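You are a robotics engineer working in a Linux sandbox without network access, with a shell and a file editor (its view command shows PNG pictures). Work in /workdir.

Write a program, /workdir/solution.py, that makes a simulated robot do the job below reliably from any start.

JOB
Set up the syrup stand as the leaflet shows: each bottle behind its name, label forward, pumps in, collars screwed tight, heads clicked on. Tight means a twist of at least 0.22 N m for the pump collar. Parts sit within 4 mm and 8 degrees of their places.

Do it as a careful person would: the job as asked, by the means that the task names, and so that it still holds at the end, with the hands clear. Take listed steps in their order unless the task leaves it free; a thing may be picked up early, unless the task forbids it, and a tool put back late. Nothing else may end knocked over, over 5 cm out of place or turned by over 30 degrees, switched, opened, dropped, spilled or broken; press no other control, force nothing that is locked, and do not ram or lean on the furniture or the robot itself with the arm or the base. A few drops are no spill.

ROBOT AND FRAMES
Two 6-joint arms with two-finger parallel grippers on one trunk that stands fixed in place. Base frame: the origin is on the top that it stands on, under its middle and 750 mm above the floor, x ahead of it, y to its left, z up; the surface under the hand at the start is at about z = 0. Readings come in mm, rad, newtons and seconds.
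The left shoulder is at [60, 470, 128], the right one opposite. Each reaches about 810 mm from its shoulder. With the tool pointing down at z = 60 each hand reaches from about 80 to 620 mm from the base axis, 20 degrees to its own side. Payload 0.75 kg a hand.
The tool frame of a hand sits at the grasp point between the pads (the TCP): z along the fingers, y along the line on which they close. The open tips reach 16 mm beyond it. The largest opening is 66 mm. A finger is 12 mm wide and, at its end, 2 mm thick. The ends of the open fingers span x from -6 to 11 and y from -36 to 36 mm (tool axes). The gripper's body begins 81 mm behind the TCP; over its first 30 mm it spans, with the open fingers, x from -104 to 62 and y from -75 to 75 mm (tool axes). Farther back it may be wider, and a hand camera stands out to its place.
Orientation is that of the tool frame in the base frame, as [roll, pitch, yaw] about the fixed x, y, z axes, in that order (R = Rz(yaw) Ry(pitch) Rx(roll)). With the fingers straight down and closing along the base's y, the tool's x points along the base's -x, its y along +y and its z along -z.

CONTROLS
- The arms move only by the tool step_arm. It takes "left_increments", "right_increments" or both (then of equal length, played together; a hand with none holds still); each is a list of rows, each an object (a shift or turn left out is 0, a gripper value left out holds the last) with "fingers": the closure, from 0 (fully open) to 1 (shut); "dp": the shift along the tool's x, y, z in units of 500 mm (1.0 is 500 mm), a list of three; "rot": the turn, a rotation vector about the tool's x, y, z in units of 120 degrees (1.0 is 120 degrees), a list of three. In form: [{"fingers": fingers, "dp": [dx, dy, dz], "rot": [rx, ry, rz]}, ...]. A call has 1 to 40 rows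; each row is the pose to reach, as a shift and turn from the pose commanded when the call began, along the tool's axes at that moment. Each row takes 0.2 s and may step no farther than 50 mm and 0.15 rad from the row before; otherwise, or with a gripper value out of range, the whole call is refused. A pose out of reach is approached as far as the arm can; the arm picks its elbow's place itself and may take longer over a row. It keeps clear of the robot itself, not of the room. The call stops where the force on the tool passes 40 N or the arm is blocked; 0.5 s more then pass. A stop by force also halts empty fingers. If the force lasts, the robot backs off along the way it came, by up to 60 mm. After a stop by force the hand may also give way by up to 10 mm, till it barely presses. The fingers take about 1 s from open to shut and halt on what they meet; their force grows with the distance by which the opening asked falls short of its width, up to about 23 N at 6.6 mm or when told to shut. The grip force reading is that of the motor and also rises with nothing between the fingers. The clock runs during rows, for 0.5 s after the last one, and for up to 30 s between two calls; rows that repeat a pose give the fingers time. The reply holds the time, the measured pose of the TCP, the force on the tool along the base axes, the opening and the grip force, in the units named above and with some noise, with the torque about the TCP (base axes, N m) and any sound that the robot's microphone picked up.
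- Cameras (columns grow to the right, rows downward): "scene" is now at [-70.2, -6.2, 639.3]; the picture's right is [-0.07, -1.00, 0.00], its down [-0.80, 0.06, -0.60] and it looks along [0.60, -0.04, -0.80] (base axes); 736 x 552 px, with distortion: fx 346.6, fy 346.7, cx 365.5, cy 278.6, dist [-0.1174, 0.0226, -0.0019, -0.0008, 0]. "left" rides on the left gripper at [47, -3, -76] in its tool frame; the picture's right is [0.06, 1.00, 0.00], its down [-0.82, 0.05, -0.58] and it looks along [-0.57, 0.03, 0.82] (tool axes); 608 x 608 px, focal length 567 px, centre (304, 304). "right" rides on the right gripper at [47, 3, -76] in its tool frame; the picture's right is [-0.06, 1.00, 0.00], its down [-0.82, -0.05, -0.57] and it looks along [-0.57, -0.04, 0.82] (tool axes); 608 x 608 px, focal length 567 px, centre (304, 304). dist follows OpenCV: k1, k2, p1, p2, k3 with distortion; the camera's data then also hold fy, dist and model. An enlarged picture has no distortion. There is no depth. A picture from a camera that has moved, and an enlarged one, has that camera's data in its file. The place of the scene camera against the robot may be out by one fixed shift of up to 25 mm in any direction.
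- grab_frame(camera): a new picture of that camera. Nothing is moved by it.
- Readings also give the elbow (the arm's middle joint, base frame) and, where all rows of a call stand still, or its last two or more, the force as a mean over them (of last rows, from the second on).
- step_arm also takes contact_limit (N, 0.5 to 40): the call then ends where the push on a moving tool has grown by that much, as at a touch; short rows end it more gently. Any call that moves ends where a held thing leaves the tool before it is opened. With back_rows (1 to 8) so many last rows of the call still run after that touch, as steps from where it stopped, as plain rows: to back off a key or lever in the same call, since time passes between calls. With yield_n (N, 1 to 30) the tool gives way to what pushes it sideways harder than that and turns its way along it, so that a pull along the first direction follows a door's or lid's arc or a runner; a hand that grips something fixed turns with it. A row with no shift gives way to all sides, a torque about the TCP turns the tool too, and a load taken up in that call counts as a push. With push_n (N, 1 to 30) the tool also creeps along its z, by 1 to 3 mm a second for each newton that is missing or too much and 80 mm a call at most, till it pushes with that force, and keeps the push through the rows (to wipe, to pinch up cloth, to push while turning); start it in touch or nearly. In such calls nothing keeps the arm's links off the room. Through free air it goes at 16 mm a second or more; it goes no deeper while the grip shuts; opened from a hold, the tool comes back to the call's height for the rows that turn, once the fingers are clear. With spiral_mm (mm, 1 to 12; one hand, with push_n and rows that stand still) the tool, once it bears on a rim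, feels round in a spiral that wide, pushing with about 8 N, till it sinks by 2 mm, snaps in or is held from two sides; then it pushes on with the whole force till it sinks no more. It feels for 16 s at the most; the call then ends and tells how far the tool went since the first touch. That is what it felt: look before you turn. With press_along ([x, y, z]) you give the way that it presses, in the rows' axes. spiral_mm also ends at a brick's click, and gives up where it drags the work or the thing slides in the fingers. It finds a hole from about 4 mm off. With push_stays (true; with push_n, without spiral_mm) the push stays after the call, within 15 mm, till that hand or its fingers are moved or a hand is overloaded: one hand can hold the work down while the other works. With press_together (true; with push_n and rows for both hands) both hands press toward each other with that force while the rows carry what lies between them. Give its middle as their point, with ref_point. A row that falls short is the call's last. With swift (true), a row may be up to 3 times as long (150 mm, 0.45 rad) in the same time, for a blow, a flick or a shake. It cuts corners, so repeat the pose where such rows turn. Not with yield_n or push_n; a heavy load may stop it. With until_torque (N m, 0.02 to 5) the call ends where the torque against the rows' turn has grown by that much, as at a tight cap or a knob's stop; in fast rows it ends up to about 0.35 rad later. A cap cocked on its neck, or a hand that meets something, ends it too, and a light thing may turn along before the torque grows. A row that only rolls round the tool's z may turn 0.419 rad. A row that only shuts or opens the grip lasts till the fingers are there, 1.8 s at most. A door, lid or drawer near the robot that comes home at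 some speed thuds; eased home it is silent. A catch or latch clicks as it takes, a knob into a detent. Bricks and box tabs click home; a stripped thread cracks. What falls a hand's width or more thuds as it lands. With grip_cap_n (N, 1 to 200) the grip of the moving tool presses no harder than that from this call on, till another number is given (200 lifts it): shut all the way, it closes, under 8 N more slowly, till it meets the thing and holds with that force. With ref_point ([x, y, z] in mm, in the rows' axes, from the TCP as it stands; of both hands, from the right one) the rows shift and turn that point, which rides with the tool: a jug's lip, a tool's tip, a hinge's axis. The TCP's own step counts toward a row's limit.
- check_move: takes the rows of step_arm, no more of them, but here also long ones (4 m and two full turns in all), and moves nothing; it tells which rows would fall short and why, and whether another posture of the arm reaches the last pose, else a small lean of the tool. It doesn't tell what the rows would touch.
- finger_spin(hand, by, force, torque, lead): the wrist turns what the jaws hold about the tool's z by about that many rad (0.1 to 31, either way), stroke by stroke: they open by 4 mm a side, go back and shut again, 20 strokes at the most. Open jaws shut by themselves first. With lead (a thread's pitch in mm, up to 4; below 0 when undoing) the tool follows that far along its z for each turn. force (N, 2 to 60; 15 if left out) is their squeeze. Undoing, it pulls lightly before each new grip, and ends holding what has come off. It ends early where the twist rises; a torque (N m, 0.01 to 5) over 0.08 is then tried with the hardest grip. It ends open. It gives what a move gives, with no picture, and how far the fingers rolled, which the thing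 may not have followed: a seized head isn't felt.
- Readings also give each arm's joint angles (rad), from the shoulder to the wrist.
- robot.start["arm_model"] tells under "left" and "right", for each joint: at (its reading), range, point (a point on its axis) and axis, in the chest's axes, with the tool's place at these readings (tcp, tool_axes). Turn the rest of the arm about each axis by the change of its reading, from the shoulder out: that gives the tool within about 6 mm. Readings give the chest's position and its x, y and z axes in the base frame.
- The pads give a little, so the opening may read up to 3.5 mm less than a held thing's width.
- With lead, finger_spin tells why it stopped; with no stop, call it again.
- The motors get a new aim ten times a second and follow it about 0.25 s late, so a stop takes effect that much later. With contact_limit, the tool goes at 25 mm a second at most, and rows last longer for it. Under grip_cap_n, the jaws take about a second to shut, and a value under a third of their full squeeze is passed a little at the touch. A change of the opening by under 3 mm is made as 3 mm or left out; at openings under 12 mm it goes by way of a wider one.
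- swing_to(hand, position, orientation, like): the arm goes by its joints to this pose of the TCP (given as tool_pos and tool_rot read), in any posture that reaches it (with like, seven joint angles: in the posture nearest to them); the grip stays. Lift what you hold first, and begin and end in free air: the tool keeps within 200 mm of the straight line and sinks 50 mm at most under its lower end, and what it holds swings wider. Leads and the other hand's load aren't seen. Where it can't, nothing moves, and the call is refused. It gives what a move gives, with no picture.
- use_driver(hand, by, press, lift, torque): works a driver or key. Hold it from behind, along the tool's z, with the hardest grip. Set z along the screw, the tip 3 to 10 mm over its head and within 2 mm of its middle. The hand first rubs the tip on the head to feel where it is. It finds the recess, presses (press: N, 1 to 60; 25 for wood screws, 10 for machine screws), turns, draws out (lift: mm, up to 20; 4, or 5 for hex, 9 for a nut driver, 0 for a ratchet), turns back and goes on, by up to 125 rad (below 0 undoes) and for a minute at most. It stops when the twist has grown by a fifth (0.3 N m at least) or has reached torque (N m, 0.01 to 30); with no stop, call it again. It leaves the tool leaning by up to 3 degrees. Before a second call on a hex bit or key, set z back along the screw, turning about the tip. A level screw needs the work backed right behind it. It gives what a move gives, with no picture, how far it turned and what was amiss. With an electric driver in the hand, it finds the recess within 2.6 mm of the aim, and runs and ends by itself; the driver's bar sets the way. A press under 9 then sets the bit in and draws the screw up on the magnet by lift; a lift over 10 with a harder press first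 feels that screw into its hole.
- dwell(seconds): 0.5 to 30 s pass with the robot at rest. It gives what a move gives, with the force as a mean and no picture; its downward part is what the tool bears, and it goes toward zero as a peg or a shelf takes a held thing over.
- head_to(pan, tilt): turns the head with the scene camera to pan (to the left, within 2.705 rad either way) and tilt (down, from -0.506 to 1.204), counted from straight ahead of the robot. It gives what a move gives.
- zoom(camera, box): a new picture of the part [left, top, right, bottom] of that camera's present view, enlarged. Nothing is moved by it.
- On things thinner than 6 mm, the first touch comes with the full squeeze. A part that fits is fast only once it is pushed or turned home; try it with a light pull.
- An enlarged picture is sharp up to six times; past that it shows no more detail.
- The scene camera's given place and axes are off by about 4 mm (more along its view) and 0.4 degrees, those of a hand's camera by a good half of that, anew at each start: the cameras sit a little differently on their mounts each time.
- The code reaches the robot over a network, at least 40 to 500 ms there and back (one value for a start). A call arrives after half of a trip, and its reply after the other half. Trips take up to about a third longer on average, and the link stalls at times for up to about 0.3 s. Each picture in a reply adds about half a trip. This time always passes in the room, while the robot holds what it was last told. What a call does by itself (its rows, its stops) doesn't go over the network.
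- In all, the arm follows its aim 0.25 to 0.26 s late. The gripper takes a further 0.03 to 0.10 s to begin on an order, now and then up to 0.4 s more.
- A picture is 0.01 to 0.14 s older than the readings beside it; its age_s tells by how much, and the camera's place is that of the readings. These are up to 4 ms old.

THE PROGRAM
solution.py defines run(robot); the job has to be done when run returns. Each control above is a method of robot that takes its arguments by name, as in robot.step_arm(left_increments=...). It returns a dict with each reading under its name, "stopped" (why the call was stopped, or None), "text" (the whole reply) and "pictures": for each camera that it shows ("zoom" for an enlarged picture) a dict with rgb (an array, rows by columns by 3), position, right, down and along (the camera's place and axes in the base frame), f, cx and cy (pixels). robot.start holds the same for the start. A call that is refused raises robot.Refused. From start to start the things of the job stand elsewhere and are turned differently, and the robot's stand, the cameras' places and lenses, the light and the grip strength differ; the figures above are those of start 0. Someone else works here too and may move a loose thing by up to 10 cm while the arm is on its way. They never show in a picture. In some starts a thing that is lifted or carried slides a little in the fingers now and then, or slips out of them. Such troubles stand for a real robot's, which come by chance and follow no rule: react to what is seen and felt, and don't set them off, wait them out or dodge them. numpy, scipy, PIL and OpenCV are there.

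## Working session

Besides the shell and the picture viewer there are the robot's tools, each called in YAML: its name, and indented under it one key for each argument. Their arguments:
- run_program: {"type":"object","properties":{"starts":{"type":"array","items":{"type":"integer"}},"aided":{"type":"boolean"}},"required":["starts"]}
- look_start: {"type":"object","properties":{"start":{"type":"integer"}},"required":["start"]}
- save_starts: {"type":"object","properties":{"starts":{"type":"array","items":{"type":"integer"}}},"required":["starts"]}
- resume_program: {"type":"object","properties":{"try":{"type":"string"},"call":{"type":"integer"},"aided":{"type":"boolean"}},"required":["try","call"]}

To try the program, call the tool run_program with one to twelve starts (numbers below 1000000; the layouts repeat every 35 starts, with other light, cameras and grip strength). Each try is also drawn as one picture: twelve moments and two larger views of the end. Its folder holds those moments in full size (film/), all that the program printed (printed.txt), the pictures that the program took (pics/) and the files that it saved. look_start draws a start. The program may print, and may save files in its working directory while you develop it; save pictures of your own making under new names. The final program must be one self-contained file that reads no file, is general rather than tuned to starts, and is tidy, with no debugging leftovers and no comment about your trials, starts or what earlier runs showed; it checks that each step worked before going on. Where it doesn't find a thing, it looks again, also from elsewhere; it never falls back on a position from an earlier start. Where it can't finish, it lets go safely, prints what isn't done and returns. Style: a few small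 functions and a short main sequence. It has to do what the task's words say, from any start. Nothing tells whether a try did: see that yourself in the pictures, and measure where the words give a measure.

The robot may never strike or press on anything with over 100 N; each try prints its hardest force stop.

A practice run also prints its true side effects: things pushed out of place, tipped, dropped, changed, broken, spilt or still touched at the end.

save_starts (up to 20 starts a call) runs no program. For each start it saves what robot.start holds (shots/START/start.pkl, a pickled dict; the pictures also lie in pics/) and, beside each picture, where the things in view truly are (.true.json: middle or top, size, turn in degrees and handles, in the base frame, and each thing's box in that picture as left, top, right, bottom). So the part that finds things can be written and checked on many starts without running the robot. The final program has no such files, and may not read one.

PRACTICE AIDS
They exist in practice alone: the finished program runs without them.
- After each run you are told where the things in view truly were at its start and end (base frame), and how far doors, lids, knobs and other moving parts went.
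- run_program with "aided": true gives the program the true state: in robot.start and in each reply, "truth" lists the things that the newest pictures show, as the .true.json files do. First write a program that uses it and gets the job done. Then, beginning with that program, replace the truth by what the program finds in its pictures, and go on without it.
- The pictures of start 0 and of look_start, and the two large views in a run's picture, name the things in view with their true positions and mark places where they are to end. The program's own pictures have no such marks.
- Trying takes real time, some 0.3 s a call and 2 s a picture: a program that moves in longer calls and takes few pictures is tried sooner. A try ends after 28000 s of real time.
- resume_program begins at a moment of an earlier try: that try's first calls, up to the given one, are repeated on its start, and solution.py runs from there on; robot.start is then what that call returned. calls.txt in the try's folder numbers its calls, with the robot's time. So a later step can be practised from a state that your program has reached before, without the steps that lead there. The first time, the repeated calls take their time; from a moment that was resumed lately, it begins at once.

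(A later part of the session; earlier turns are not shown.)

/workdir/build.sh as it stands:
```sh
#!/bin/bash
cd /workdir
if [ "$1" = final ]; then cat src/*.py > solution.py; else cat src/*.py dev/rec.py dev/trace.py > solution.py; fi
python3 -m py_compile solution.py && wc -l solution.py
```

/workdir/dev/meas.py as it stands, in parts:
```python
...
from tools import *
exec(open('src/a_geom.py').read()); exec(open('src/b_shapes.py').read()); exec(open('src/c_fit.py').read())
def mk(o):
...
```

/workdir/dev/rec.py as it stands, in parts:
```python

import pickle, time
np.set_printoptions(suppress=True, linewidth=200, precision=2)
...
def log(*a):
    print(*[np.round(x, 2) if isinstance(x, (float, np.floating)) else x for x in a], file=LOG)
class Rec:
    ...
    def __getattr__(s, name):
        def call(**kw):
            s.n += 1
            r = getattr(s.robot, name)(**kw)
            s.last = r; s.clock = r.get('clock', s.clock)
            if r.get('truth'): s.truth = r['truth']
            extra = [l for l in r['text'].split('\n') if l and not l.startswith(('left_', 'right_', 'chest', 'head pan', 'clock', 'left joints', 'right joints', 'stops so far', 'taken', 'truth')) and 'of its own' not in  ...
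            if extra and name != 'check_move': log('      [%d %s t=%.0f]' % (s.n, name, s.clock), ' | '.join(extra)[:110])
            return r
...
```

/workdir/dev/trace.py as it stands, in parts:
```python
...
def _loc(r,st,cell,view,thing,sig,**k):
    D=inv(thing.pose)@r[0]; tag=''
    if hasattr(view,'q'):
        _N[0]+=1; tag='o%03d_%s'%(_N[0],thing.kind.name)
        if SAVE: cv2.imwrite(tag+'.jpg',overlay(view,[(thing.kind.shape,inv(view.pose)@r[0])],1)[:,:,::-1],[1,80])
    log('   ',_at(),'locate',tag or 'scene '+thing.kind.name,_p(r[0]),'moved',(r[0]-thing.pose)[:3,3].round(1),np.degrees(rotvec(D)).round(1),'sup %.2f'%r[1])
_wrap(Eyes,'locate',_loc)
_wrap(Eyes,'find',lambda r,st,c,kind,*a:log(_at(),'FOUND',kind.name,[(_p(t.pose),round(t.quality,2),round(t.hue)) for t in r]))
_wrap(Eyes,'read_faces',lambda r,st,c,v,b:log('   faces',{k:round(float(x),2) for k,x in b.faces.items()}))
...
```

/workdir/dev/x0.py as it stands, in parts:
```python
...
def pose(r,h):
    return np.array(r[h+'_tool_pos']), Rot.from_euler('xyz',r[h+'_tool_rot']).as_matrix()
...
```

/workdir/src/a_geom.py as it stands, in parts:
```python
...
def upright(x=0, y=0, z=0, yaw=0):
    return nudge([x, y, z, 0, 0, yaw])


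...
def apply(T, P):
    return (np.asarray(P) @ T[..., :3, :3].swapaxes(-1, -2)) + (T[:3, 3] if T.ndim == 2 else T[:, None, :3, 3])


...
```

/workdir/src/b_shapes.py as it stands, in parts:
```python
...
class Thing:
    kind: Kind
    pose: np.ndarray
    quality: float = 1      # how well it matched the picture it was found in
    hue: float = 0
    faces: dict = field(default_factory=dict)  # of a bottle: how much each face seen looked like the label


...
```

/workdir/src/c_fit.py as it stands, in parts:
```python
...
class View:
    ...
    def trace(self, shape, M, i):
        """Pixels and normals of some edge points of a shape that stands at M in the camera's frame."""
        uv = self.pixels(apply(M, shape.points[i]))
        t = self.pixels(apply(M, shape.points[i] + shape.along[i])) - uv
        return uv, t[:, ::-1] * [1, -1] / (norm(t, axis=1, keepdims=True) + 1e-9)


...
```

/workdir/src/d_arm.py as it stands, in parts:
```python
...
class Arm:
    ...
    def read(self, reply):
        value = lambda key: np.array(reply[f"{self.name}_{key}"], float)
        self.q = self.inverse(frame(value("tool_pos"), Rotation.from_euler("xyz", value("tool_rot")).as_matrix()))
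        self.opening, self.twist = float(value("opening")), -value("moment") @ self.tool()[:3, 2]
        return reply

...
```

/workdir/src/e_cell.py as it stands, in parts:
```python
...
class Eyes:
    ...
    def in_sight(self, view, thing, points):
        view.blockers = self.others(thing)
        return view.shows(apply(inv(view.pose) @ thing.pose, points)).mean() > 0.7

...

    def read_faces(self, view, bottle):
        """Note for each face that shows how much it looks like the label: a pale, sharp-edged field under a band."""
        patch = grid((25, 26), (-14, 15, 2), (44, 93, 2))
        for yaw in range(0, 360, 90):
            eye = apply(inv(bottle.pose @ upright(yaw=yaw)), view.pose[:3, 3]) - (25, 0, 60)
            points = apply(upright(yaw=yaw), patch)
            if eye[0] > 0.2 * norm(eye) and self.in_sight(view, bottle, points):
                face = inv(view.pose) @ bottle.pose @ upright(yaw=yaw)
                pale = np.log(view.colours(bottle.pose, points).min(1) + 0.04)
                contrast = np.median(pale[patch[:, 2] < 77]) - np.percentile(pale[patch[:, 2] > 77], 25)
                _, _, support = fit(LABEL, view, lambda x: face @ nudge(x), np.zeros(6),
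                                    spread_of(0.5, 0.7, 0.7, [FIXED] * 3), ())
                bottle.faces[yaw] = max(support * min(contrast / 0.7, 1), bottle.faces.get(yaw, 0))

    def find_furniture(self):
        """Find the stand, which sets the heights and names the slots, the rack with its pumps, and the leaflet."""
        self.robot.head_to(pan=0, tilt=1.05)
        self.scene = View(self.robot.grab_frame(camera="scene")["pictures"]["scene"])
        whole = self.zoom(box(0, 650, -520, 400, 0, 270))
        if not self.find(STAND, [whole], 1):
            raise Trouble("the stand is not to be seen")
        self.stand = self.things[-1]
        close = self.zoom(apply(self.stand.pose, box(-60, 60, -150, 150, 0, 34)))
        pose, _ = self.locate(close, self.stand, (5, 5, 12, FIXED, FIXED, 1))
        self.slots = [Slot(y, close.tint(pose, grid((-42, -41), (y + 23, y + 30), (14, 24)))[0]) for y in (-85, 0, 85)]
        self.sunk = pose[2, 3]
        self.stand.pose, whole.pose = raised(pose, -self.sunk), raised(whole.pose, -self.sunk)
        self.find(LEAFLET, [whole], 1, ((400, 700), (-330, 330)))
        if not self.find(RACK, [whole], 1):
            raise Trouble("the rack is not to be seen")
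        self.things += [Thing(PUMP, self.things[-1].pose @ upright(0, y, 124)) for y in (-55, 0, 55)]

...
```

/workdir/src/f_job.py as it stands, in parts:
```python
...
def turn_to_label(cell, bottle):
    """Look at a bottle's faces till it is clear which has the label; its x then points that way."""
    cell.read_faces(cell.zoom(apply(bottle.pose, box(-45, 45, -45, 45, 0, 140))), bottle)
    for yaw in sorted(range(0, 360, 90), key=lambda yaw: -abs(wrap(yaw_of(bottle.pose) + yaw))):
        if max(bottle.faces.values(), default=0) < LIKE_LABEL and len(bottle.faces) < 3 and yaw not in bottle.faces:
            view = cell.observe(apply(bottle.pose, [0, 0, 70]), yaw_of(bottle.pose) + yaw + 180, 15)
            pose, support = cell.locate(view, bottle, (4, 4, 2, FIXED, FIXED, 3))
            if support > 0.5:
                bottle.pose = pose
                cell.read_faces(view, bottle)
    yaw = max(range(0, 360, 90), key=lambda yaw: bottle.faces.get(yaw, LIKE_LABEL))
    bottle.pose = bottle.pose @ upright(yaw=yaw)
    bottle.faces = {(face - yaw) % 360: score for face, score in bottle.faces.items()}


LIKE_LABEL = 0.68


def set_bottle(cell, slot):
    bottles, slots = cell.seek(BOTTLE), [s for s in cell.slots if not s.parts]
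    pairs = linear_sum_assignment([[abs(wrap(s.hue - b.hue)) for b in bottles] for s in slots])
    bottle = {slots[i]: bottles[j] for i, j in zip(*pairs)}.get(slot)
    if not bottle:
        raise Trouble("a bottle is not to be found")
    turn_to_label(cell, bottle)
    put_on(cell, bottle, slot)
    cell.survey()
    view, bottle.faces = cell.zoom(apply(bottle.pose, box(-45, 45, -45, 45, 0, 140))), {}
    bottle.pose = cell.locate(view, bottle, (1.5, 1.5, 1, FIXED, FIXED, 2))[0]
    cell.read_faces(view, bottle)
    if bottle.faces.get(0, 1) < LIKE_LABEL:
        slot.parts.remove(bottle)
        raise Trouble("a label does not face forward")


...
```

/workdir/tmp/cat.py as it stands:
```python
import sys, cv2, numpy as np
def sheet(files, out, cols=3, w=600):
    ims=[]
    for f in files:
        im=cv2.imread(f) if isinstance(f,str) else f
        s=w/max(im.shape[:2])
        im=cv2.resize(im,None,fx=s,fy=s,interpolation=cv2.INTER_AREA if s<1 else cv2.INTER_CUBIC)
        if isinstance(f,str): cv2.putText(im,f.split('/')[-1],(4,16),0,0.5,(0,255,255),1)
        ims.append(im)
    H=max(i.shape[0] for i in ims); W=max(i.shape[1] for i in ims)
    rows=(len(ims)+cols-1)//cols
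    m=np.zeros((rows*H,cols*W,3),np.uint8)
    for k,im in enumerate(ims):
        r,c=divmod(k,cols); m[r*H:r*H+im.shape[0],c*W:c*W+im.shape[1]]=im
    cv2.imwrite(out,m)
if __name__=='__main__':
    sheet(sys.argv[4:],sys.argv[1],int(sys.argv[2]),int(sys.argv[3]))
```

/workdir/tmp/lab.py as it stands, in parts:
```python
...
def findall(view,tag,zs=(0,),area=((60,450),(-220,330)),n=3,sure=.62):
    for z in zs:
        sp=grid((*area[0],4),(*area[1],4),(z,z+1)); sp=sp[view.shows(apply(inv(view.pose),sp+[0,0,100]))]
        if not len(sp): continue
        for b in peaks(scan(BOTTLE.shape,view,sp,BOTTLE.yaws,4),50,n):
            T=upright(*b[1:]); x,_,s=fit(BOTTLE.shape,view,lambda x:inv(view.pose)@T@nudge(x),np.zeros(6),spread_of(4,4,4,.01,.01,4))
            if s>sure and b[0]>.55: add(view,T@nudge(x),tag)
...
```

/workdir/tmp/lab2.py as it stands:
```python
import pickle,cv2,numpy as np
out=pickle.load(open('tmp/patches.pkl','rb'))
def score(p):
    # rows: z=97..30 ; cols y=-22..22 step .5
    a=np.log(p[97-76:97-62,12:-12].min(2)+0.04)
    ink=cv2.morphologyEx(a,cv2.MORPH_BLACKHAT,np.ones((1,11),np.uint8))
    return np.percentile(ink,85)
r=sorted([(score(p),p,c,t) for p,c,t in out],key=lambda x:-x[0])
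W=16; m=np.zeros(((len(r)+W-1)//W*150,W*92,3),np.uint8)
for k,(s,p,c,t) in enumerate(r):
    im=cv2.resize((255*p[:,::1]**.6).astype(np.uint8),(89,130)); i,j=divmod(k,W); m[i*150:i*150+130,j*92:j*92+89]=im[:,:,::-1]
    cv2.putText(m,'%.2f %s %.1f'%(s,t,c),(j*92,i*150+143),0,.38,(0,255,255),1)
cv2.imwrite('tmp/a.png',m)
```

View /workdir/tmp/a.png

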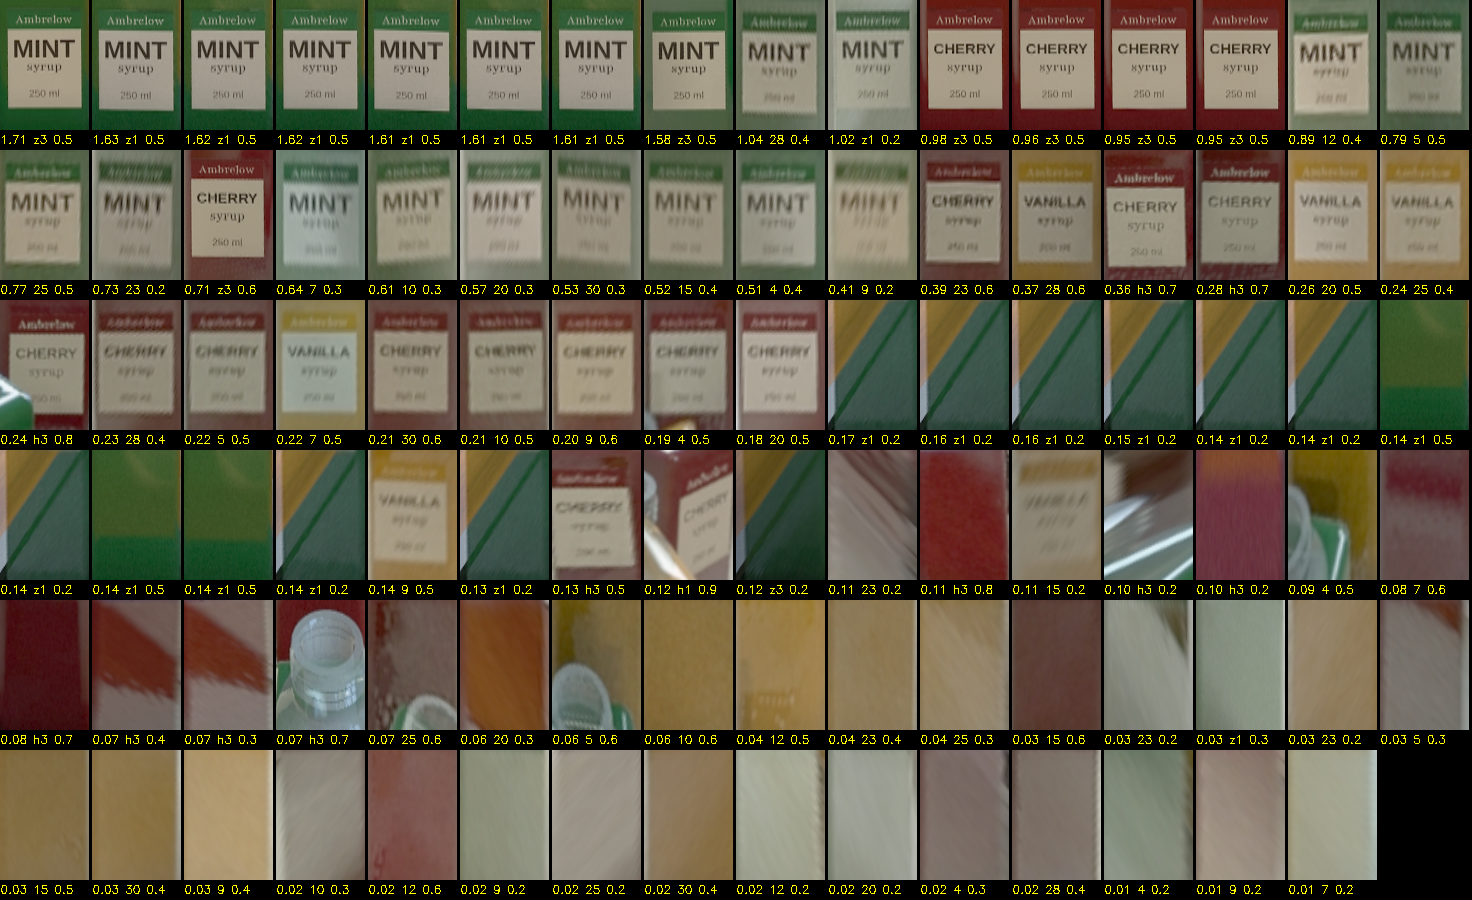

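```bash
cd /workdir; python3 - <<'E'
import re
s=open('tmp/lab2.py').read()
a=s.index('def score'); b=s.index('r=sorted')
s=s[:a]+'''def score(p):
    rows=np.log(p[::-1,16:-16].mean(1).min(1)+0.04)  # z=30..97
    at=lambda z: np.convolve(rows,np.ones(3)/3,'same')[z-30-4:z-30+5]
    pale=np.minimum(at(77),at(52))
    return np.minimum(pale-at(70),(pale-at(82))/3).max()
'''+s[b:]
open('tmp/lab2.py','w').write(s)
E
python3 tmp/lab2.py
```

```text
(no output)
```

View /workdir/tmp/a.png

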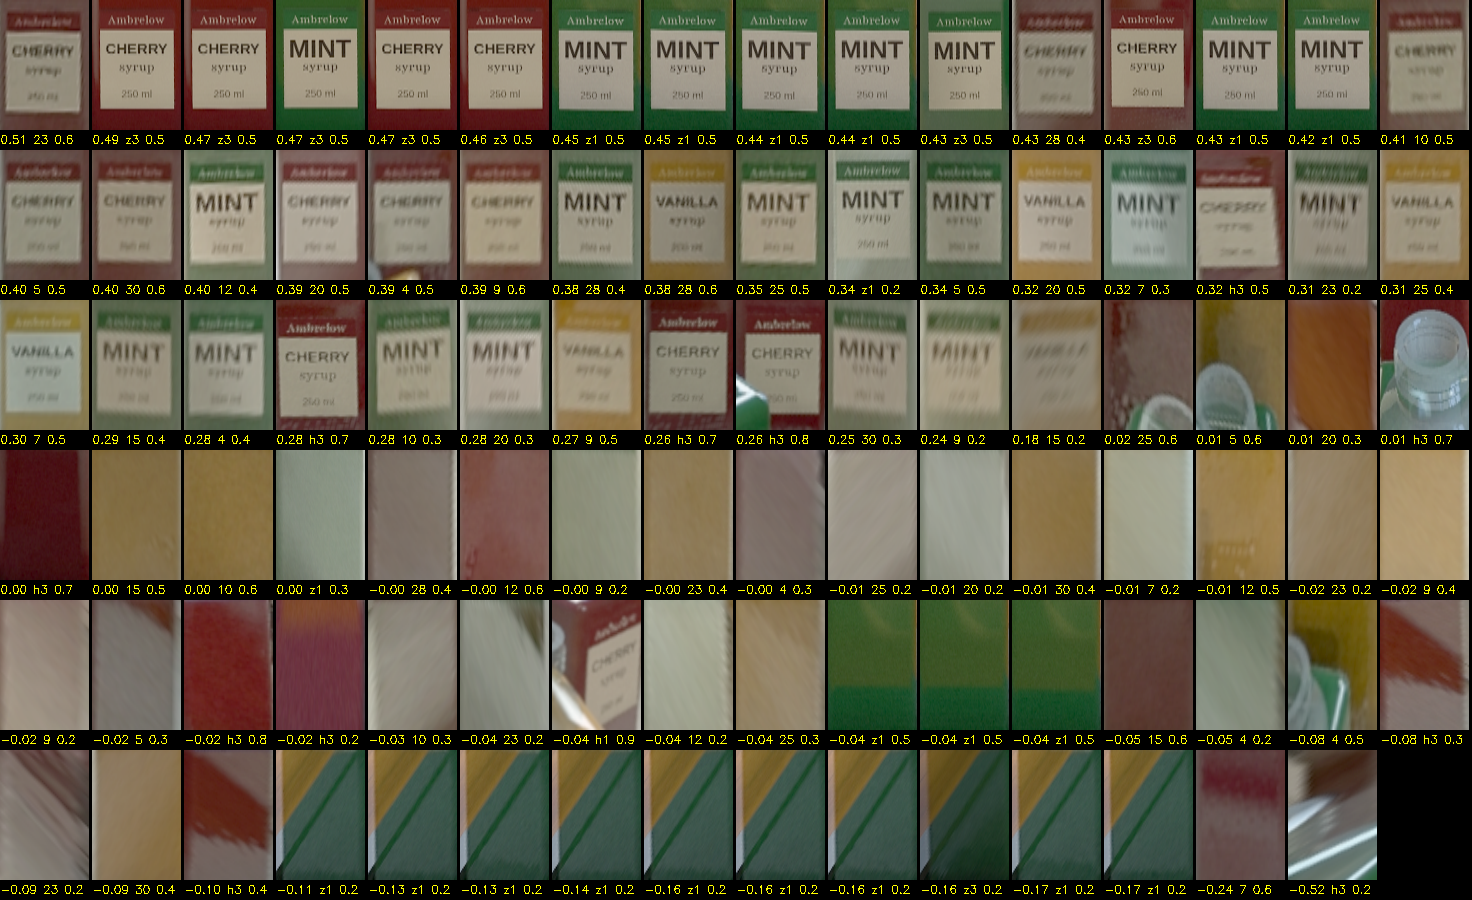

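```bash
cd /workdir; python3 - <<'E'
import re
s=open('src/e_cell.py').read()
a=s.index('    def read_faces'); b=s.index('    def find_furniture')
s=s[:a]+'''    def read_faces(self, view, bottle):
        """Note for each face that shows whether it has the label's rows: band, pale strip, name, pale field."""
        for yaw in range(0, 360, 90):
            eye = apply(inv(bottle.pose @ upright(yaw=yaw)), view.pose[:3, 3]) - (25, 0, 60)
            points = apply(upright(yaw=yaw), [(25, y, z + dz) for z in (82, 77, 70, 52) for dz in range(-4, 5)
                                              for y in range(-14, 15)])
            if eye[0] > 0.2 * norm(eye) and self.in_sight(view, bottle, points):
                colours = view.colours(bottle.pose, points).reshape(4, 9, -1, 3).mean(2)
                band, strip, name, paper = np.log(colours.min(2) + 0.04)
                pale = np.minimum(strip, paper)
                bottle.faces[yaw] = np.minimum(pale - name, (pale - band) / 3).max() > 0.1

'''+s[b:]
open('src/e_cell.py','w').write(s)
s=open('src/f_job.py').read()
s=s.replace("max(bottle.faces.values(), default=0) < LIKE_LABEL and","not any(bottle.faces.values()) and")
s=s.replace("bottle.faces.get(yaw, LIKE_LABEL))","bottle.faces.get(yaw, 0.5))")
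s=s.replace("LIKE_LABEL = 0.68\n\n\n","").replace("if bottle.faces.get(0, 1) < LIKE_LABEL:","if not bottle.faces.get(0, True):")
open('src/f_job.py','w').write(s)
s=open('src/b_shapes.py').read()
s=re.sub(r"LABEL = .*\n","",s).replace("of a bottle: how much each face seen looked like the label","of a bottle: whether each face seen has the label")
open('src/b_shapes.py','w').write(s)
s=open('dev/trace.py').read()
s=s.replace("    D=inv(thing.pose)@r[0]; tag=''","    if sys._getframe(2).f_code.co_name in ('find','<genexpr>'): return\n    D=inv(thing.pose)@r[0]; tag=''")
s=s.replace("round(t.quality,2)","round(float(t.quality),2)")
open('dev/trace.py','w').write(s)
s=open('dev/rec.py').read()
s=s.replace("' | '.join(extra)[:110])","' | '.join(extra).replace('the force on the tool changed by as much as was asked','CONTACT').split('; the commanded')[0][:160], 'SNAP' if 'snap' in r['text'] else '', re.findall('heard.*', r['text']) or '')").replace("import pickle, time","import pickle, time, re")
open('dev/rec.py','w').write(s)
E
./build.sh
```

```text
1090 solution.py
```

run_program:
  starts: [1,3]

```text
start 1: the program ran to its end; ended at 1090 s after 524 calls; force stops 0; side effects: none; picture: runs/021_start1/film.png
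truly, at the start (base frame, mm): vanilla syrup middle [282.0, 110.0, 66.0], turned 2.0 degrees; dip pump middle [383.0, -255.0, 82.0], turned -90.0 degrees; cherry syrup middle [377.0, 47.0, 66.0], turned -68.0 degrees; dip pump middle [383.0, -310.0, 82.0], turned -90.0 degrees; mint syrup middle [158.0, 91.0, 66.0], turned -122.0 degrees; dip pump middle [383.0, -365.0, 82.0], turned -90.0 degrees; pump collar middle [105.0, -229.0, 10.0], turned -65.0 degrees; pump head middle [152.0, -358.0, 10.0], turned 29.0 degrees; pump collar middle [166.0, -209.0, 10.0], turned -105.0 degrees; pump head middle [214.0, -353.0, 10.0], turned -7.0 degrees; pump collar middle [290.0, -267.0, 10.0], turned 77.0 degrees; pump head middle [300.0, -363.0, 10.0], turned -13.0 degrees; mill case middle [313.0, 610.0, 53.0], turned -90.0 degrees; thumb nut middle [263.0, 470.0, 9.0], turned -90.0 degrees; domed thumb nut middle [333.0, 470.0, 10.0], turned -90.0 degrees; thumb nut middle [198.0, 470.0, 9.0], turned -90.0 degrees
truly, at the end (base frame, mm): vanilla syrup middle [263.0, 4.0, 76.0], turned -90.0 degrees; dip pump middle [265.0, -165.0, 100.0], turned 24.0 degrees; cherry syrup middle [264.0, -80.0, 76.0], turned -90.0 degrees; dip pump middle [264.0, -81.0, 100.0], turned -101.0 degrees; mint syrup middle [264.0, -165.0, 76.0], turned -89.0 degrees; dip pump middle [262.0, 4.0, 100.0], turned -31.0 degrees; pump collar middle [104.0, -231.0, 10.0], turned -75.0 degrees; pump head middle [152.0, -358.0, 10.0], turned 29.0 degrees; pump collar middle [263.0, 4.0, 147.0], turned -106.0 degrees; pump head middle [214.0, -353.0, 10.0], turned -7.0 degrees; pump collar middle [290.0, -267.0, 10.0], turned 77.0 degrees; pump head middle [300.0, -363.0, 10.0], turned -13.0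 degrees; mill case middle [313.0, 610.0, 53.0], turned -90.0 degrees; domed thumb nut middle [333.0, 470.0, 10.0], turned -90.0 degrees; thumb nut middle [263.0, 470.0, 9.0], turned -90.0 degrees; crank middle [391.0, 401.0, 19.0], turned -93.0 degrees
Note: a pump does not go home.
Note: a collar does not go home.
Note: a collar does not go home.
Note: a collar does not go home.
Note: a collar does not go home.
Note: a collar does not go home.
Stopped: a collar does not go home. Not done: [['collar on', 'collar tight', 'head on'], ['collar on', 'collar tight', 'head on'], ['collar tight', 'head on']]

start 3: the program ran to its end; ended at 644 s after 345 calls; force stops 0; side effects: syrup collar is still touched; picture: runs/021_start3/film.png
truly, at the start (base frame, mm): vanilla syrup middle [218.0, 273.0, 66.0], turned 101.0 degrees; dip pump middle [383.0, -205.0, 82.0], turned -90.0 degrees; cherry syrup middle [374.0, 74.0, 66.0], turned -101.0 degrees; dip pump middle [383.0, -260.0, 82.0], turned -90.0 degrees; mint syrup middle [291.0, 154.0, 66.0], turned -67.0 degrees; dip pump middle [383.0, -315.0, 82.0], turned -90.0 degrees; pump collar middle [104.0, -187.0, 10.0], turned -100.0 degrees; pump head middle [149.0, -309.0, 10.0], turned 17.0 degrees; pump collar middle [208.0, -220.0, 10.0], turned -61.0 degrees; pump head middle [234.0, -296.0, 10.0], turned 20.0 degrees; pump collar middle [325.0, -208.0, 10.0], turned 145.0 degrees; pump head middle [307.0, -362.0, 10.0], turned 66.0 degrees; crank middle [391.0, 451.0, 19.0], turned -93.0 degrees; domed thumb nut middle [333.0, 520.0, 10.0], turned -90.0 degrees; thumb nut middle [263.0, 520.0, 9.0], turned -90.0 degrees; grounds drawer middle [248.0, 409.0, 21.0], turned -86.0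 degrees
truly, at the end (base frame, mm): vanilla syrup middle [263.0, 54.0, 76.0], turned -90.0 degrees; dip pump middle [265.0, -115.0, 100.0], turned -106.0 degrees; cherry syrup middle [264.0, -31.0, 76.0], turned -89.0 degrees; dip pump middle [263.0, -31.0, 100.0], turned -92.0 degrees; mint syrup middle [264.0, -115.0, 76.0], turned -90.0 degrees; dip pump middle [262.0, 54.0, 100.0], turned -64.0 degrees; pump collar middle [252.0, 68.0, 220.0], turned -116.0 degrees; pump head middle [149.0, -309.0, 10.0], turned 17.0 degrees; pump collar middle [208.0, -220.0, 10.0], turned -61.0 degrees; pump head middle [234.0, -296.0, 10.0], turned 20.0 degrees; pump collar middle [325.0, -208.0, 10.0], turned 145.0 degrees; pump head middle [307.0, -362.0, 10.0], turned 66.0 degrees; syrup stand middle [263.0, -30.0, 17.0], turned -90.0 degrees; domed thumb nut middle [333.0, 520.0, 10.0], turned -90.0 degrees; thumb nut middle [263.0, 520.0, 9.0], turned -90.0 degrees; crank middle [391.0, 451.0, 19.0], turned -93.0 degrees
Note: the left hand was stopped on its way.
Note: a pump does not go home.
Note: the right arm cannot reach.
Note: there is no free way for the right hand.
Stopped: there is no free way for the right hand. Not done: [['collar on', 'collar tight', 'head on'], ['collar on', 'collar tight', 'head on'], ['collar on', 'collar tight', 'head on']]
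CRASH Trouble('there is no free way for the right hand')
```

```bash
cd /workdir; sed -n '/set_pump/,$p' runs/021_start3/log.txt | cut -c1-165 | head -190
```

```text
== #141 t316 set_pump 85
   #141 t316 PICK pump (386.8 -223.0 123.8 yaw 1 lean 0.0) cost 43
   #143 t326 travel right (394.0 -248.5 184.2 yaw 106 tilt 30)
    #144 t326 locate o028_pump (387.3 -222.6 124.0 yaw 1 lean 0.0) moved [0.5 0.4 0.1] [-0.  0. -0.] sup 0.83
    #146 t329 locate o029_pump (387.2 -222.4 123.8 yaw 1 lean 0.0) moved [-0.1  0.2 -0.1] [-0. -0. -0.] sup 0.83
     #146 t329 settle 0 [ 0.4 -0.3  0.2]
    #149 t334 locate o030_pump (386.6 -223.1 254.3 yaw 1 lean 1.4) moved [ 0.8 -0.7  0.1] [-1.6  0.1 -0. ] sup 0.77
   #149 t334 PICKED pump right open 11.5 grip pt [ 0.2 -0.7  8. ]
   #150 t338 travel right (265.2 33.0 295.4 yaw 90 tilt 31)
    #151 t338 locate o031_pump (265.4 34.9 276.0 yaw -15 lean 0.2) moved [ 0.   0.1 -0.1] [-0.1 -0.  -0. ] sup 0.74
    #151 t338 locate o032_bottle (264.5 37.6 12.4 yaw -180 lean 0.2) moved [0. 0. 0.] [-0.  0.  0.] sup 0.00
      [152 step_arm t=340] stopped in row 3 (right hand): CONTACT  
     #156 t344 settle 4 [ 0.1 -1.2  0.3]
      [157 step_arm t=345] stopped in row 3 (right hand): CONTACT  
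      [158 step_arm t=346] stopped in row 4 (right hand): CONTACT  
      [159 step_arm t=348] stopped in row 3 (right hand): CONTACT  
    #159 t348 lower False off [  0.9   0.  114.3] [-0.8, -0.7, -1.3]
   #161 t351 travel right (265.2 32.9 295.5 yaw 90 tilt 32)
    #162 t351 locate o033_pump (266.0 37.8 271.2 yaw -15 lean 0.1) moved [-0.  0. -0.] [-0.1 -0.  -0. ] sup 0.73
    #162 t351 locate o034_bottle (264.5 37.6 12.4 yaw -180 lean 0.2) moved [0. 0. 0.] [-0.  0.  0.] sup 0.00
     #167 t356 settle 4 [ 0.6 -0.1  1.2]
      [168 step_arm t=357] stopped in row 3 (right hand): CONTACT  
      [169 step_arm t=358] stopped in row 2 (right hand): CONTACT  
      [170 step_arm t=359] stopped in row 2 (right hand): CONTACT  
    #170 t359 lower False off [  0.    1.6 105.6] [-2.2, -2.7, -3.8]
   #172 t362 travel right (265.2 32.8 295.5 yaw 90 tilt 32)
    #173 t362 locate o035_pump (265.4 36.6 278.1 yaw -15 lean 0.6) moved [-0.  -0.1  0. ] [-0. -0. -0.] sup 0.75
    #173 t362 locate o036_bottle (264.5 37.6 12.4 yaw -180 lean 0.2) moved [0. 0. 0.] [-0.  0.  0.] sup 0.00
      [174 step_arm t=364] stopped in row 3 (right hand): CONTACT  
     #178 t368 settle 4 [ 0.1 -0.9 -0.5]
      [179 step_arm t=369] stopped in row 2 (right hand): CONTACT  
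      [180 step_arm t=370] stopped in row 2 (right hand): CONTACT  
    #181 t376 lower False off [ 0.6 -2.9 12.7] [1.4, 2.2, 2.9]
!! recover #182 t380 a pump does not go home
   #183 t384 travel right (386.4 -226.5 277.3 yaw 91 tilt 32)
    #184 t384 locate o037_pump (386.8 -222.8 255.5 yaw -15 lean 0.3) moved [ 0.   0.  -0.1] [-0.2 -0.1 -0. ] sup 0.77
     #186 t386 settle 1 [-0.3 -0.  -0.6]
     #191 t394 settle 4 [ 0.3 -0.9 -0.4]
    #192 t398 lower True off [ 0.5  0.5 -0.6] [1.5, -0.2, 4.9]
   #197 t408 PICK pump (388.3 -332.9 123.8 yaw 1 lean 0.0) cost 43
   #199 t414 travel right (362.8 -340.2 184.2 yaw 16 tilt 30)
    #200 t414 locate o038_pump (388.0 -332.8 123.7 yaw 1 lean 0.0) moved [-0.3  0.2 -0.2] [0. 0. 0.] sup 0.82
    #202 t417 locate o039_pump (387.6 -332.9 123.9 yaw 1 lean 0.0) moved [-0.4 -0.1  0.3] [0. 0. 0.] sup 0.79
     #202 t417 settle 0 [-0.2  0.3 -0.1]
    #205 t422 locate o040_pump (387.9 -333.7 253.8 yaw 1 lean 0.9) moved [ 0.7 -0.5  0.1] [0.2 0.5 0. ] sup 0.71
   #205 t422 PICKED pump right open 11.5 grip pt [-0.6 -0.8  8.2]
   #206 t427 travel right (262.1 34.2 295.2 yaw 46 tilt 31)
    #207 t427 locate o041_pump (265.0 36.8 271.0 yaw 30 lean 1.0) moved [-0.1 -0.1 -0. ] [-0.1  0.6 -0. ] sup 0.75
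    #207 t427 locate o042_bottle (264.5 37.6 12.4 yaw -180 lean 0.2) moved [0. 0. 0.] [-0.  0.  0.] sup 0.00
      [208 step_arm t=428] stopped in row 2 (right hand): CONTACT  
     #212 t432 settle 4 [-0.3 -0.8  1.7]
      [213 step_arm t=434] stopped in row 2 (right hand): CONTACT  
      [214 step_arm t=435] stopped in row 3 (right hand): CONTACT  
      [215 step_arm t=436] stopped in row 2 (right hand): CONTACT  
    #215 t436 lower False off [ -0.1   0.7 119.6] [1.9, 5.4, 3.0]
   #217 t439 travel right (262.0 34.1 295.2 yaw 46 tilt 31)
    #218 t439 locate o043_pump (264.1 38.0 278.9 yaw 30 lean 0.7) moved [ 0.1  0.2 -0.2] [-0.2  0.3 -0. ] sup 0.73
    #218 t439 locate o044_bottle (264.5 37.6 12.4 yaw -180 lean 0.2) moved [0. 0. 0.] [-0.  0.  0.] sup 0.00
      [219 step_arm t=440] stopped in row 3 (right hand): CONTACT  
     #221 t442 settle 2 [-0.3 -0.1 -0.5]
     #223 t447 settle 1 [-0.2  0.4 -0.7]
    #224 t451 lower True off [ 0.1 -0.3  3.5] [0.2, -0.2, 3.8]
    #227 t454 locate o045_pump (265.3 36.6 141.2 yaw 30 lean 0.3) moved [-0.6 -0.4 -0.8] [0.1 0.2 0. ] sup 0.84
== #227 t454 set_pump 0
   #227 t454 PICK pump (387.5 -277.9 123.8 yaw 1 lean 0.0) cost 30
   #229 t460 travel right (375.7 -285.0 189.5 yaw 31 tilt 15)
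    #230 t460 locate o046_pump (387.2 -277.4 123.2 yaw 1 lean 0.0) moved [-0.3  0.5 -0.6] [ 0.  0. -0.] sup 0.86
    #232 t464 locate o047_pump (387.7 -277.6 123.5 yaw 1 lean 0.0) moved [ 0.4 -0.2  0.3] [-0.  0. -0.] sup 0.81
     #234 t466 settle 2 [ 0.  -0.7  0.5]
    #237 t471 locate o048_pump (387.8 -278.3 255.7 yaw 1 lean 0.9) moved [ 0.5 -0.5 -0.7] [-0.4  0.8  0. ] sup 0.78
   #237 t471 PICKED pump right open 11.5 grip pt [-0.5 -0.7  9.3]
   #238 t474 travel right (263.3 -48.9 297.3 yaw 30 tilt 16)
    #239 t474 locate o049_pump (267.5 -46.8 273.5 yaw -0 lean 0.3) moved [ 0.1  0.  -0.1] [-0.   0.1  0. ] sup 0.73
    #239 t474 locate o050_bottle (265.2 -49.0 12.2 yaw -179 lean 1.0) moved [0. 0. 0.] [ 0.  0. -0.] sup 0.00
      [240 step_arm t=476] stopped in row 3 (right hand): CONTACT  
      [241 step_arm t=477] stopped in row 3 (right hand): CONTACT  
      [242 step_arm t=478] stopped in row 3 (right hand): CONTACT  
      [243 step_arm t=480] stopped in row 2 (right hand): CONTACT  
    #243 t480 lower False off [  2.7   2.1 119.3] [-5.0, -12.6, -7.2]
   #245 t482 travel right (263.1 -48.9 297.5 yaw 30 tilt 16)
    #246 t482 locate o051_pump (267.8 -47.3 269.8 yaw -0 lean 0.7) moved [ 0.   0.  -0.1] [-0.1  0.2  0. ] sup 0.74
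    #246 t482 locate o052_bottle (265.2 -49.0 12.2 yaw -179 lean 1.0) moved [0. 0. 0.] [ 0.  0. -0.] sup 0.00
     #248 t485 settle 1 [-0.1 -0.   0.2]
     #250 t490 settle 1 [-0.5 -0.   0.2]
    #251 t493 lower True off [ 0.1 -0.9  0.6] [1.3, 2.4, 2.8]
    #254 t496 locate o053_pump (266.3 -48.6 141.2 yaw 0 lean 0.2) moved [ 0.  -0.6 -0.8] [ 0.1 -0.1  0. ] sup 0.84
== #254 t496 set_pump -85
   #254 t496 PICK pump (387.2 -222.4 123.8 yaw -14 lean 0.0) cost 17
   #256 t503 travel right (387.2 -222.4 191.3 yaw 91 tilt 0)
    #257 t503 locate o054_pump (386.7 -222.1 123.3 yaw -14 lean 0.0) moved [-0.4  0.3 -0.5] [-0. -0.  0.] sup 0.80
    #259 t507 locate o055_pump (386.7 -222.1 123.6 yaw -14 lean 0.0) moved [-0.1  0.   0.3] [-0. -0.  0.] sup 0.78
     #259 t507 settle 0 [ 0.5 -0.2  0.1]
    #262 t511 locate o056_pump (386.3 -222.2 254.4 yaw -14 lean 0.2) moved [0.8 0.4 0.4] [ 0.1 -0.1 -0. ] sup 0.76
   #262 t511 PICKED pump right open 11.5 grip pt [-0.5 -0.7  7.7]
   #263 t515 travel right (265.8 -133.5 296.2 yaw 90 tilt 0)
    #264 t515 locate o057_pump (266.1 -132.9 274.6 yaw -15 lean 0.1) moved [ 0.   0.  -0.2] [-0.2  0.  -0. ] sup 0.75
    #264 t515 locate o058_bottle (265.7 -132.5 11.1 yaw -179 lean 0.9) moved [ 1.2 -0.9  0.3] [-0.   0.  -0.1] sup 0.84
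      [265 step_arm t=516] stopped in row 3 (right hand): CONTACT  
     #269 t520 settle 4 [-1.6  0.4 -0.9]
      [270 step_arm t=521] stopped in row 2 (right hand): CONTACT  
      [271 step_arm t=522] stopped in row 2 (right hand): CONTACT  
      [272 step_arm t=523] stopped in row 2 (right hand): CONTACT  
    #272 t523 lower False off [ -1.8  -0.1 114.7] [-2.1, -4.2, -4.8]
   #274 t526 travel right (265.8 -133.6 296.5 yaw 90 tilt 0)
    #275 t526 locate o059_pump (264.4 -133.7 275.6 yaw -15 lean 0.3) moved [-0.   0.  -0.1] [-0.  0.  0.] sup 0.78
    #275 t526 locate o060_bottle (265.8 -132.7 11.2 yaw -179 lean 0.9) moved [ 1.3 -1.1  0.4] [ 0.   0.  -0.1] sup 0.87
      [276 step_arm t=528] stopped in row 3 (right hand): CONTACT  
     #280 t532 settle 4 [-0.7 -0.   2.6]
      [281 step_arm t=533] stopped in row 2 (right hand): CONTACT  
      [282 step_arm t=534] stopped in row 2 (right hand): CONTACT  
      [283 step_arm t=535] stopped in row 2 (right hand): CONTACT  
    #283 t535 lower False off [  0.9   0.8 119.5] [0.1, -0.5, -1.7]
   #285 t538 travel right (265.8 -133.6 296.5 yaw 90 tilt 0)
    #286 t538 locate o061_pump (263.9 -133.2 275.9 yaw -15 lean 0.3) moved [-0.   0.  -0.3] [-0.4 -0.   0. ] sup 0.76
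    #286 t538 locate o062_bottle (265.7 -132.8 11.0 yaw -179 lean 0.9) moved [ 1.2 -1.2  0.2] [-0.   0.  -0.1] sup 0.88
      [287 step_arm t=540] stopped in row 3 (right hand): CONTACT  
     #290 t542 settle 3 [ 0.4 -0.  -0.7]
     #295 t550 settle 4 [-1.4 -0.6  0.1]
      [296 step_arm t=554] stopped in row 13 (right hand): CONTACT  
    #296 t554 lower True off [ 1.6  1.1 -1.3] [1.8, 1.5, 2.1]
    #299 t557 locate o063_pump (268.2 -133.6 142.3 yaw -15 lean 0.2) moved [0.5 0.6 0.1] [0.2 0.1 0. ] sup 0.76
== #299 t557 set_collar 85
   #299 t557 PICK collar (107.6 -204.7 0.1 yaw 0 lean 0.0) cost 19
   #301 t566 travel right (93.9 -204.7 63.2 yaw 0 tilt 15)
    #302 t566 locate o064_collar (107.3 -205.5 0.6 yaw -0 lean 0.0) moved [-0.4 -0.7  0.6] [ 0. -0. -0.] sup 0.83
    #304 t570 locate o065_collar (107.4 -205.5 0.3 yaw 0 lean 0.0) moved [ 0.1 -0.  -0.3] [-0. -0.  0.] sup 0.81
     #304 t570 settle 0 [0.8 0.3 0.8]
    #307 t574 locate o066_collar (108.2 -208.1 71.0 yaw -0 lean 0.9) moved [ 0.4 -0.6  0.6] [-0.1 -0.9 -0. ] sup 0.94
   #307 t574 PICKED collar right open 33.0 grip pt [ 0.6 -0.6  8. ]
   #308 t580 travel right (253.6 46.9 229.9 yaw 75 tilt 14)
    #309 t580 locate o067_collar (252.2 50.2 208.3 yaw 76 lean 0.6) moved [-0.  -0.2 -0.1] [0.1 0.2 0. ] sup 0.92
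    #309 t580 locate o068_pump (265.1 36.4 141.0 yaw 30 lean 0.3) moved [-0.2 -0.1 -0.2] [-0. -0.  0.] sup 0.82
      [310 step_arm t=582] stopped in row 3 (right hand): CONTACT  
      [311 step_arm t=583] stopped in row 3 (right hand): CONTACT  
      [312 step_arm t=584] stopped in row 3 (right hand): CONTACT  
      [313 step_arm t=586] stopped in row 2 (right hand): CONTACT  
    #313 t586 lower False off [-10.8  14.1  54.1] [-2.8, -5.1, -2.9]
!! recover #313 t586 the right arm cannot reach
   #314 t590 travel right (101.7 -190.6 92.4 yaw 45 tilt 14)
    #315 t590 locate o069_collar (100.4 -187.4 75.1 yaw 45 lean 0.6) moved [-0.   0.1  0.2] [ 0.1 -0.2 -0. ] sup 0.91
     #320 t597 settle 4 [ 1.7 -1.3 -0.6]
     #322 t600 settle 1 [-0.   0.7  0.2]
      [323 step_arm t=602] stopped in row 9 (right hand): CONTACT  
    #323 t602 lower True off [ 0.8 -0.7 -0.1] [0.9, -1.8, -0.7]
   #328 t611 PICK collar (107.4 -205.5 0.3 yaw 45 lean 0.0) cost 19
   #331 t623 travel right (117.1 -215.2 63.5 yaw 135 tilt 15)
    #332 t623 locate o070_collar (108.9 -206.6 0.6 yaw 45 lean 0.0) moved [ 1.5 -1.1  0.2] [ 0.  0. -0.] sup 0.94
    #334 t626 locate o071_collar (109.0 -206.4 0.5 yaw 45 lean 0.0) moved [ 0.1  0.2 -0.1] [ 0.  0. -0.] sup 0.78
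     #335 t628 settle 1 [-1.  -0.4 -0.1]
    #338 t631 locate o072_collar (107.8 -208.1 71.5 yaw 45 lean 1.0) moved [-0.3  1.  -0.7] [ 0.9  0.4 -0. ] sup 0.95
   #338 t631 PICKED collar right open 32.8 grip pt [-0.1 -0.6  8.6]
   #339 t637 travel right (253.2 46.0 230.3 yaw 75 tilt 15)
    #340 t637 locate o073_collar (253.8 48.8 206.6 yaw -15 lean 0.6) moved [-0.1 -0.2  0.1] [-0.2 -0.  -0. ] sup 0.96
    #340 t637 locate o074_pump (265.0 36.4 141.1 yaw 30 lean 0.3) moved [-0.4 -0.2 -0.1] [-0. -0. -0.] sup 0.82
      [341 step_arm t=639] stopped in row 2 (right hand): CONTACT  
      [342 step_arm t=640] stopped in row 3 (right hand): CONTACT  
      [343 step_arm t=641] stopped in row 3 (right hand): CONTACT  
      [344 step_arm t=642] stopped in row 3 (right hand): CONTACT  
    #344 t642 lower False off [-10.4  11.9  59. ] [-3.4, -10.1, -6.8]
!! recover #345 t644 there is no free way for the right hand
!! recover #345 t644 there is no free way for the right hand
Traceback (most recent call last):
  File "solution.py", line 989, in attempt
    return step(cell, slot)
  File "solution.py", line 935, in set_collar
    put_on(cell, easiest(cell, COLLAR, slot), slot)
    ~~~~~~^^^^^^^^^^^^^^^^^^^^^^^^^^^^^^^^^^^^^^^^^
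  File "solution.py", line 872, in put_on
    place(cell, arm, goal, slot.parts[-1] if slot.parts else cell.stand)
    ~~~~~^^^^^^^^^^^^^^^^^^^^^^^^^^^^^^^^^^^^^^^^^^^^^^^^^^^^^^^^^^^^^^^
  File "solution.py", line 839, in place
    cell.travel(arm, upright(*(over(0)[:2, :2] @ PEEK.get(kind, (0, 0)))) @ over(kind.stages[0]))
    ~~~~~~~~~~~^^^^^^^^^^^^^^^^^^^^^^^^^^^^^^^^^^^^^^^^^^^^^^^^^^^^^^^^^^^^^^^^^^^^^^^^^^^^^^^^^^
  File "solution.py", line 1055, in g
    r=f(*a,**k)
  File "solution.py", line 718, in travel
    if arm.follow(self.route(arm, T))["stopped"] or norm((arm.tool() - T)[:3, 3]) > 20:
                  ~~~~~~~~~~^^^^^^^^
  File "solution.py", line 707, in route
    raise Trouble(f"there is no free way for the {arm.name} hand")
<run_path>.Trouble: there is no free way for the right hand

During handling of the above exception, another exception occurred:

Traceback (most recent call last):
  File "solution.py", line 1009, in run
    attempt(cell, step, slot)
    ~~~~~~~^^^^^^^^^^^^^^^^^^
  File "solution.py", line 1055, in g
    r=f(*a,**k)
```

```bash
cd /workdir; r=runs/021_start3; python3 tmp/cat.py tmp/a.png 3 480 $r/o028_pump.jpg $r/o030_pump.jpg $r/o045_pump.jpg $r/o064_collar.jpg $r/o066_collar.jpg $r/o068_pump.jpg; python3 -c "
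import pickle
s=pickle.load(open('shots/0/start.pkl','rb')); print(s['arm_model']['right']['range'])"; grep -n "stopped on its way" -B6 $r/log.txt | cut -c1-200; sed -n '/set_collar/,$p' runs/021_start1/log.txt | cut -c1-165 | head -48
```

```text
[[-3.05433, 3.05433], [-1.81514, 1.22173], [0.0, 0.0], [0.03491, 3.10669], [-3.05433, 3.05433], [-1.8326, 2.19911], [-3.05433, 3.05433]]
45-    #48 t152 locate o004_bottle (268.1 -133.3 56.5 yaw -179 lean 1.3) moved [-1.6  0.4 -1. ] [-0.7 -0.9  0.8] sup 0.55
46-    #48 t152 locate o005_stand (266.2 -48.0 0.0 yaw 0 lean 0.0) moved [0. 0. 0.] [-0.  0.  0.] sup 0.00
47-      [49 step_arm t=154] stopped in row 3 (left hand): CONTACT  
48-      [50 step_arm t=155] stopped in row 6 (left hand): CONTACT  
49-      [51 step_arm t=156] stopped in row 2 (left hand): CONTACT  
50-    #51 t156 lower False off [-1.1  0.1  8.1] [-4.9, 14.2, -8.5]
51:!! recover #53 t160 the left hand was stopped on its way
== #283 t629 set_collar 85
   #283 t629 PICK collar (169.2 -202.2 -0.3 yaw 0 lean 0.0) cost 12
   #285 t638 travel right (155.5 -202.2 62.9 yaw -180 tilt 15)
    #286 t638 locate o058_collar (168.9 -201.4 2.0 yaw 0 lean 0.0) moved [-0.2  0.9  2.2] [ 0.  0. -0.] sup 0.98
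    #288 t641 locate o059_collar (169.0 -201.6 1.4 yaw -0 lean 0.0) moved [ 0.1 -0.2 -0.6] [ 0. -0. -0.] sup 0.92
     #288 t641 settle 0 [-1.  -0.1  0.6]
    #291 t646 locate o060_collar (168.3 -201.0 72.4 yaw -0 lean 0.6) moved [-2.3  0.1 -0. ] [ 0.2 -0.2 -0. ] sup 0.90
   #291 t646 PICKED collar right open 32.6 grip pt [-1.5 -0.   8.3]
   #292 t652 travel right (256.9 -2.0 230.4 yaw -180 tilt 15)
    #293 t652 locate o061_collar (256.1 1.4 205.6 yaw 0 lean 0.6) moved [-0.2 -0.1 -0.4] [-0.2  0.5 -0. ] sup 0.97
    #293 t652 locate o062_pump (263.7 11.5 141.8 yaw 60 lean 0.3) moved [-1.3 -0.4 -0.1] [0. 0. 0.] sup 0.89
     #298 t659 settle 4 [-1.   0.   0.6]
     #302 t665 settle 3 [ 0.5  0.1 -0.1]
      [303 step_arm t=667] stopped in row 7 (right hand): CONTACT  
    #303 t667 lower True off [ 0.4 -1.1 -0.1] [-2.5, -7.9, -5.1]
    #306 t671 locate o063_collar (265.3 11.2 138.1 yaw 0 lean 0.0) moved [ 1.4 -0.3  0.1] [ 0. -0.  0.] sup 0.96
== #306 t671 set_collar 0
   #306 t671 PICK collar (108.1 -222.0 0.1 yaw 0 lean 0.0) cost 0
   #309 t685 travel right (108.1 -222.0 65.1 yaw 0 tilt 0)
    #310 t685 locate o064_collar (107.6 -222.1 1.0 yaw -0 lean 0.0) moved [-0.5 -0.1  0.9] [ 0.  0. -0.] sup 0.83
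    #312 t689 locate o065_collar (107.6 -222.5 0.9 yaw -0 lean 0.0) moved [-0.  -0.3 -0.1] [-0.  0.  0.] sup 0.83
     #314 t692 settle 2 [-0.6  0.1  0.3]
    #317 t696 locate o066_collar (107.4 -222.2 74.0 yaw 0 lean 0.2) moved [ 0.6 -0.   0.1] [0.  0.1 0. ] sup 0.94
   #317 t696 PICKED collar right open 33.4 grip pt [-1.2 -0.   8.2]
   #318 t701 travel right (272.4 -59.0 230.2 yaw -0 tilt 0)
    #319 t701 locate o067_collar (274.4 -59.1 206.1 yaw 0 lean 0.6) moved [ 0.6 -0.1  0.1] [ 0.1  0.1 -0. ] sup 0.95
    #319 t701 locate o068_pump (267.3 -73.8 141.7 yaw 0 lean 0.2) moved [-0.2 -0.  -0. ] [-0. -0.  0.] sup 0.82
      [320 step_arm t=703] stopped in row 3 (right hand): CONTACT  
      [321 step_arm t=705] stopped in row 4 (right hand): CONTACT  
      [322 step_arm t=707] stopped in row 4 (right hand): CONTACT  
      [323 step_arm t=708] stopped in row 4 (right hand): CONTACT  
    #323 t708 lower False off [ 8.   9.6 39.1] [1.6, 4.9, 2.2]
   #325 t712 travel right (271.7 -58.9 230.1 yaw -0 tilt 0)
    #326 t712 locate o069_collar (274.8 -59.0 210.2 yaw 0 lean 0.2) moved [ 0.1  0.  -0.2] [ 0.2 -0.1 -0. ] sup 0.97
    #326 t712 locate o070_pump (267.4 -73.3 141.4 yaw 0 lean 0.2) moved [-0.1  0.4 -0.3] [-0. -0.  0.] sup 0.83
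      [327 step_arm t=714] stopped in row 3 (right hand): CONTACT  
      [328 step_arm t=716] stopped in row 3 (right hand): CONTACT  
      [329 step_arm t=717] stopped in row 3 (right hand): CONTACT  
      [330 step_arm t=720] stopped in row 10 (right hand): CONTACT  
    #330 t720 lower False off [ 3.7  4.4 27.3] [-3.9, -7.4, -3.2]
   #332 t724 travel right (271.6 -58.8 230.2 yaw -0 tilt 0)
    #333 t724 locate o071_collar (272.7 -57.9 210.3 yaw 1 lean 0.4) moved [-0.1 -0.1  0.1] [-0.3  0.4  0. ] sup 0.92
    #333 t724 locate o072_pump (267.2 -73.7 141.5 yaw 0 lean 0.2) moved [-0.3  0.  -0.2] [-0. -0.  0.] sup 0.80
      [334 step_arm t=726] stopped in row 3 (right hand): CONTACT  
      [335 step_arm t=728] stopped in row 3 (right hand): CONTACT  
      [336 step_arm t=729] stopped in row 3 (right hand): CONTACT  
      [337 step_arm t=731] stopped in row 8 (right hand): CONTACT  
    #337 t731 lower False off [ 2.7  5.5 26.2] [1.3, 2.4, 2.2]
```

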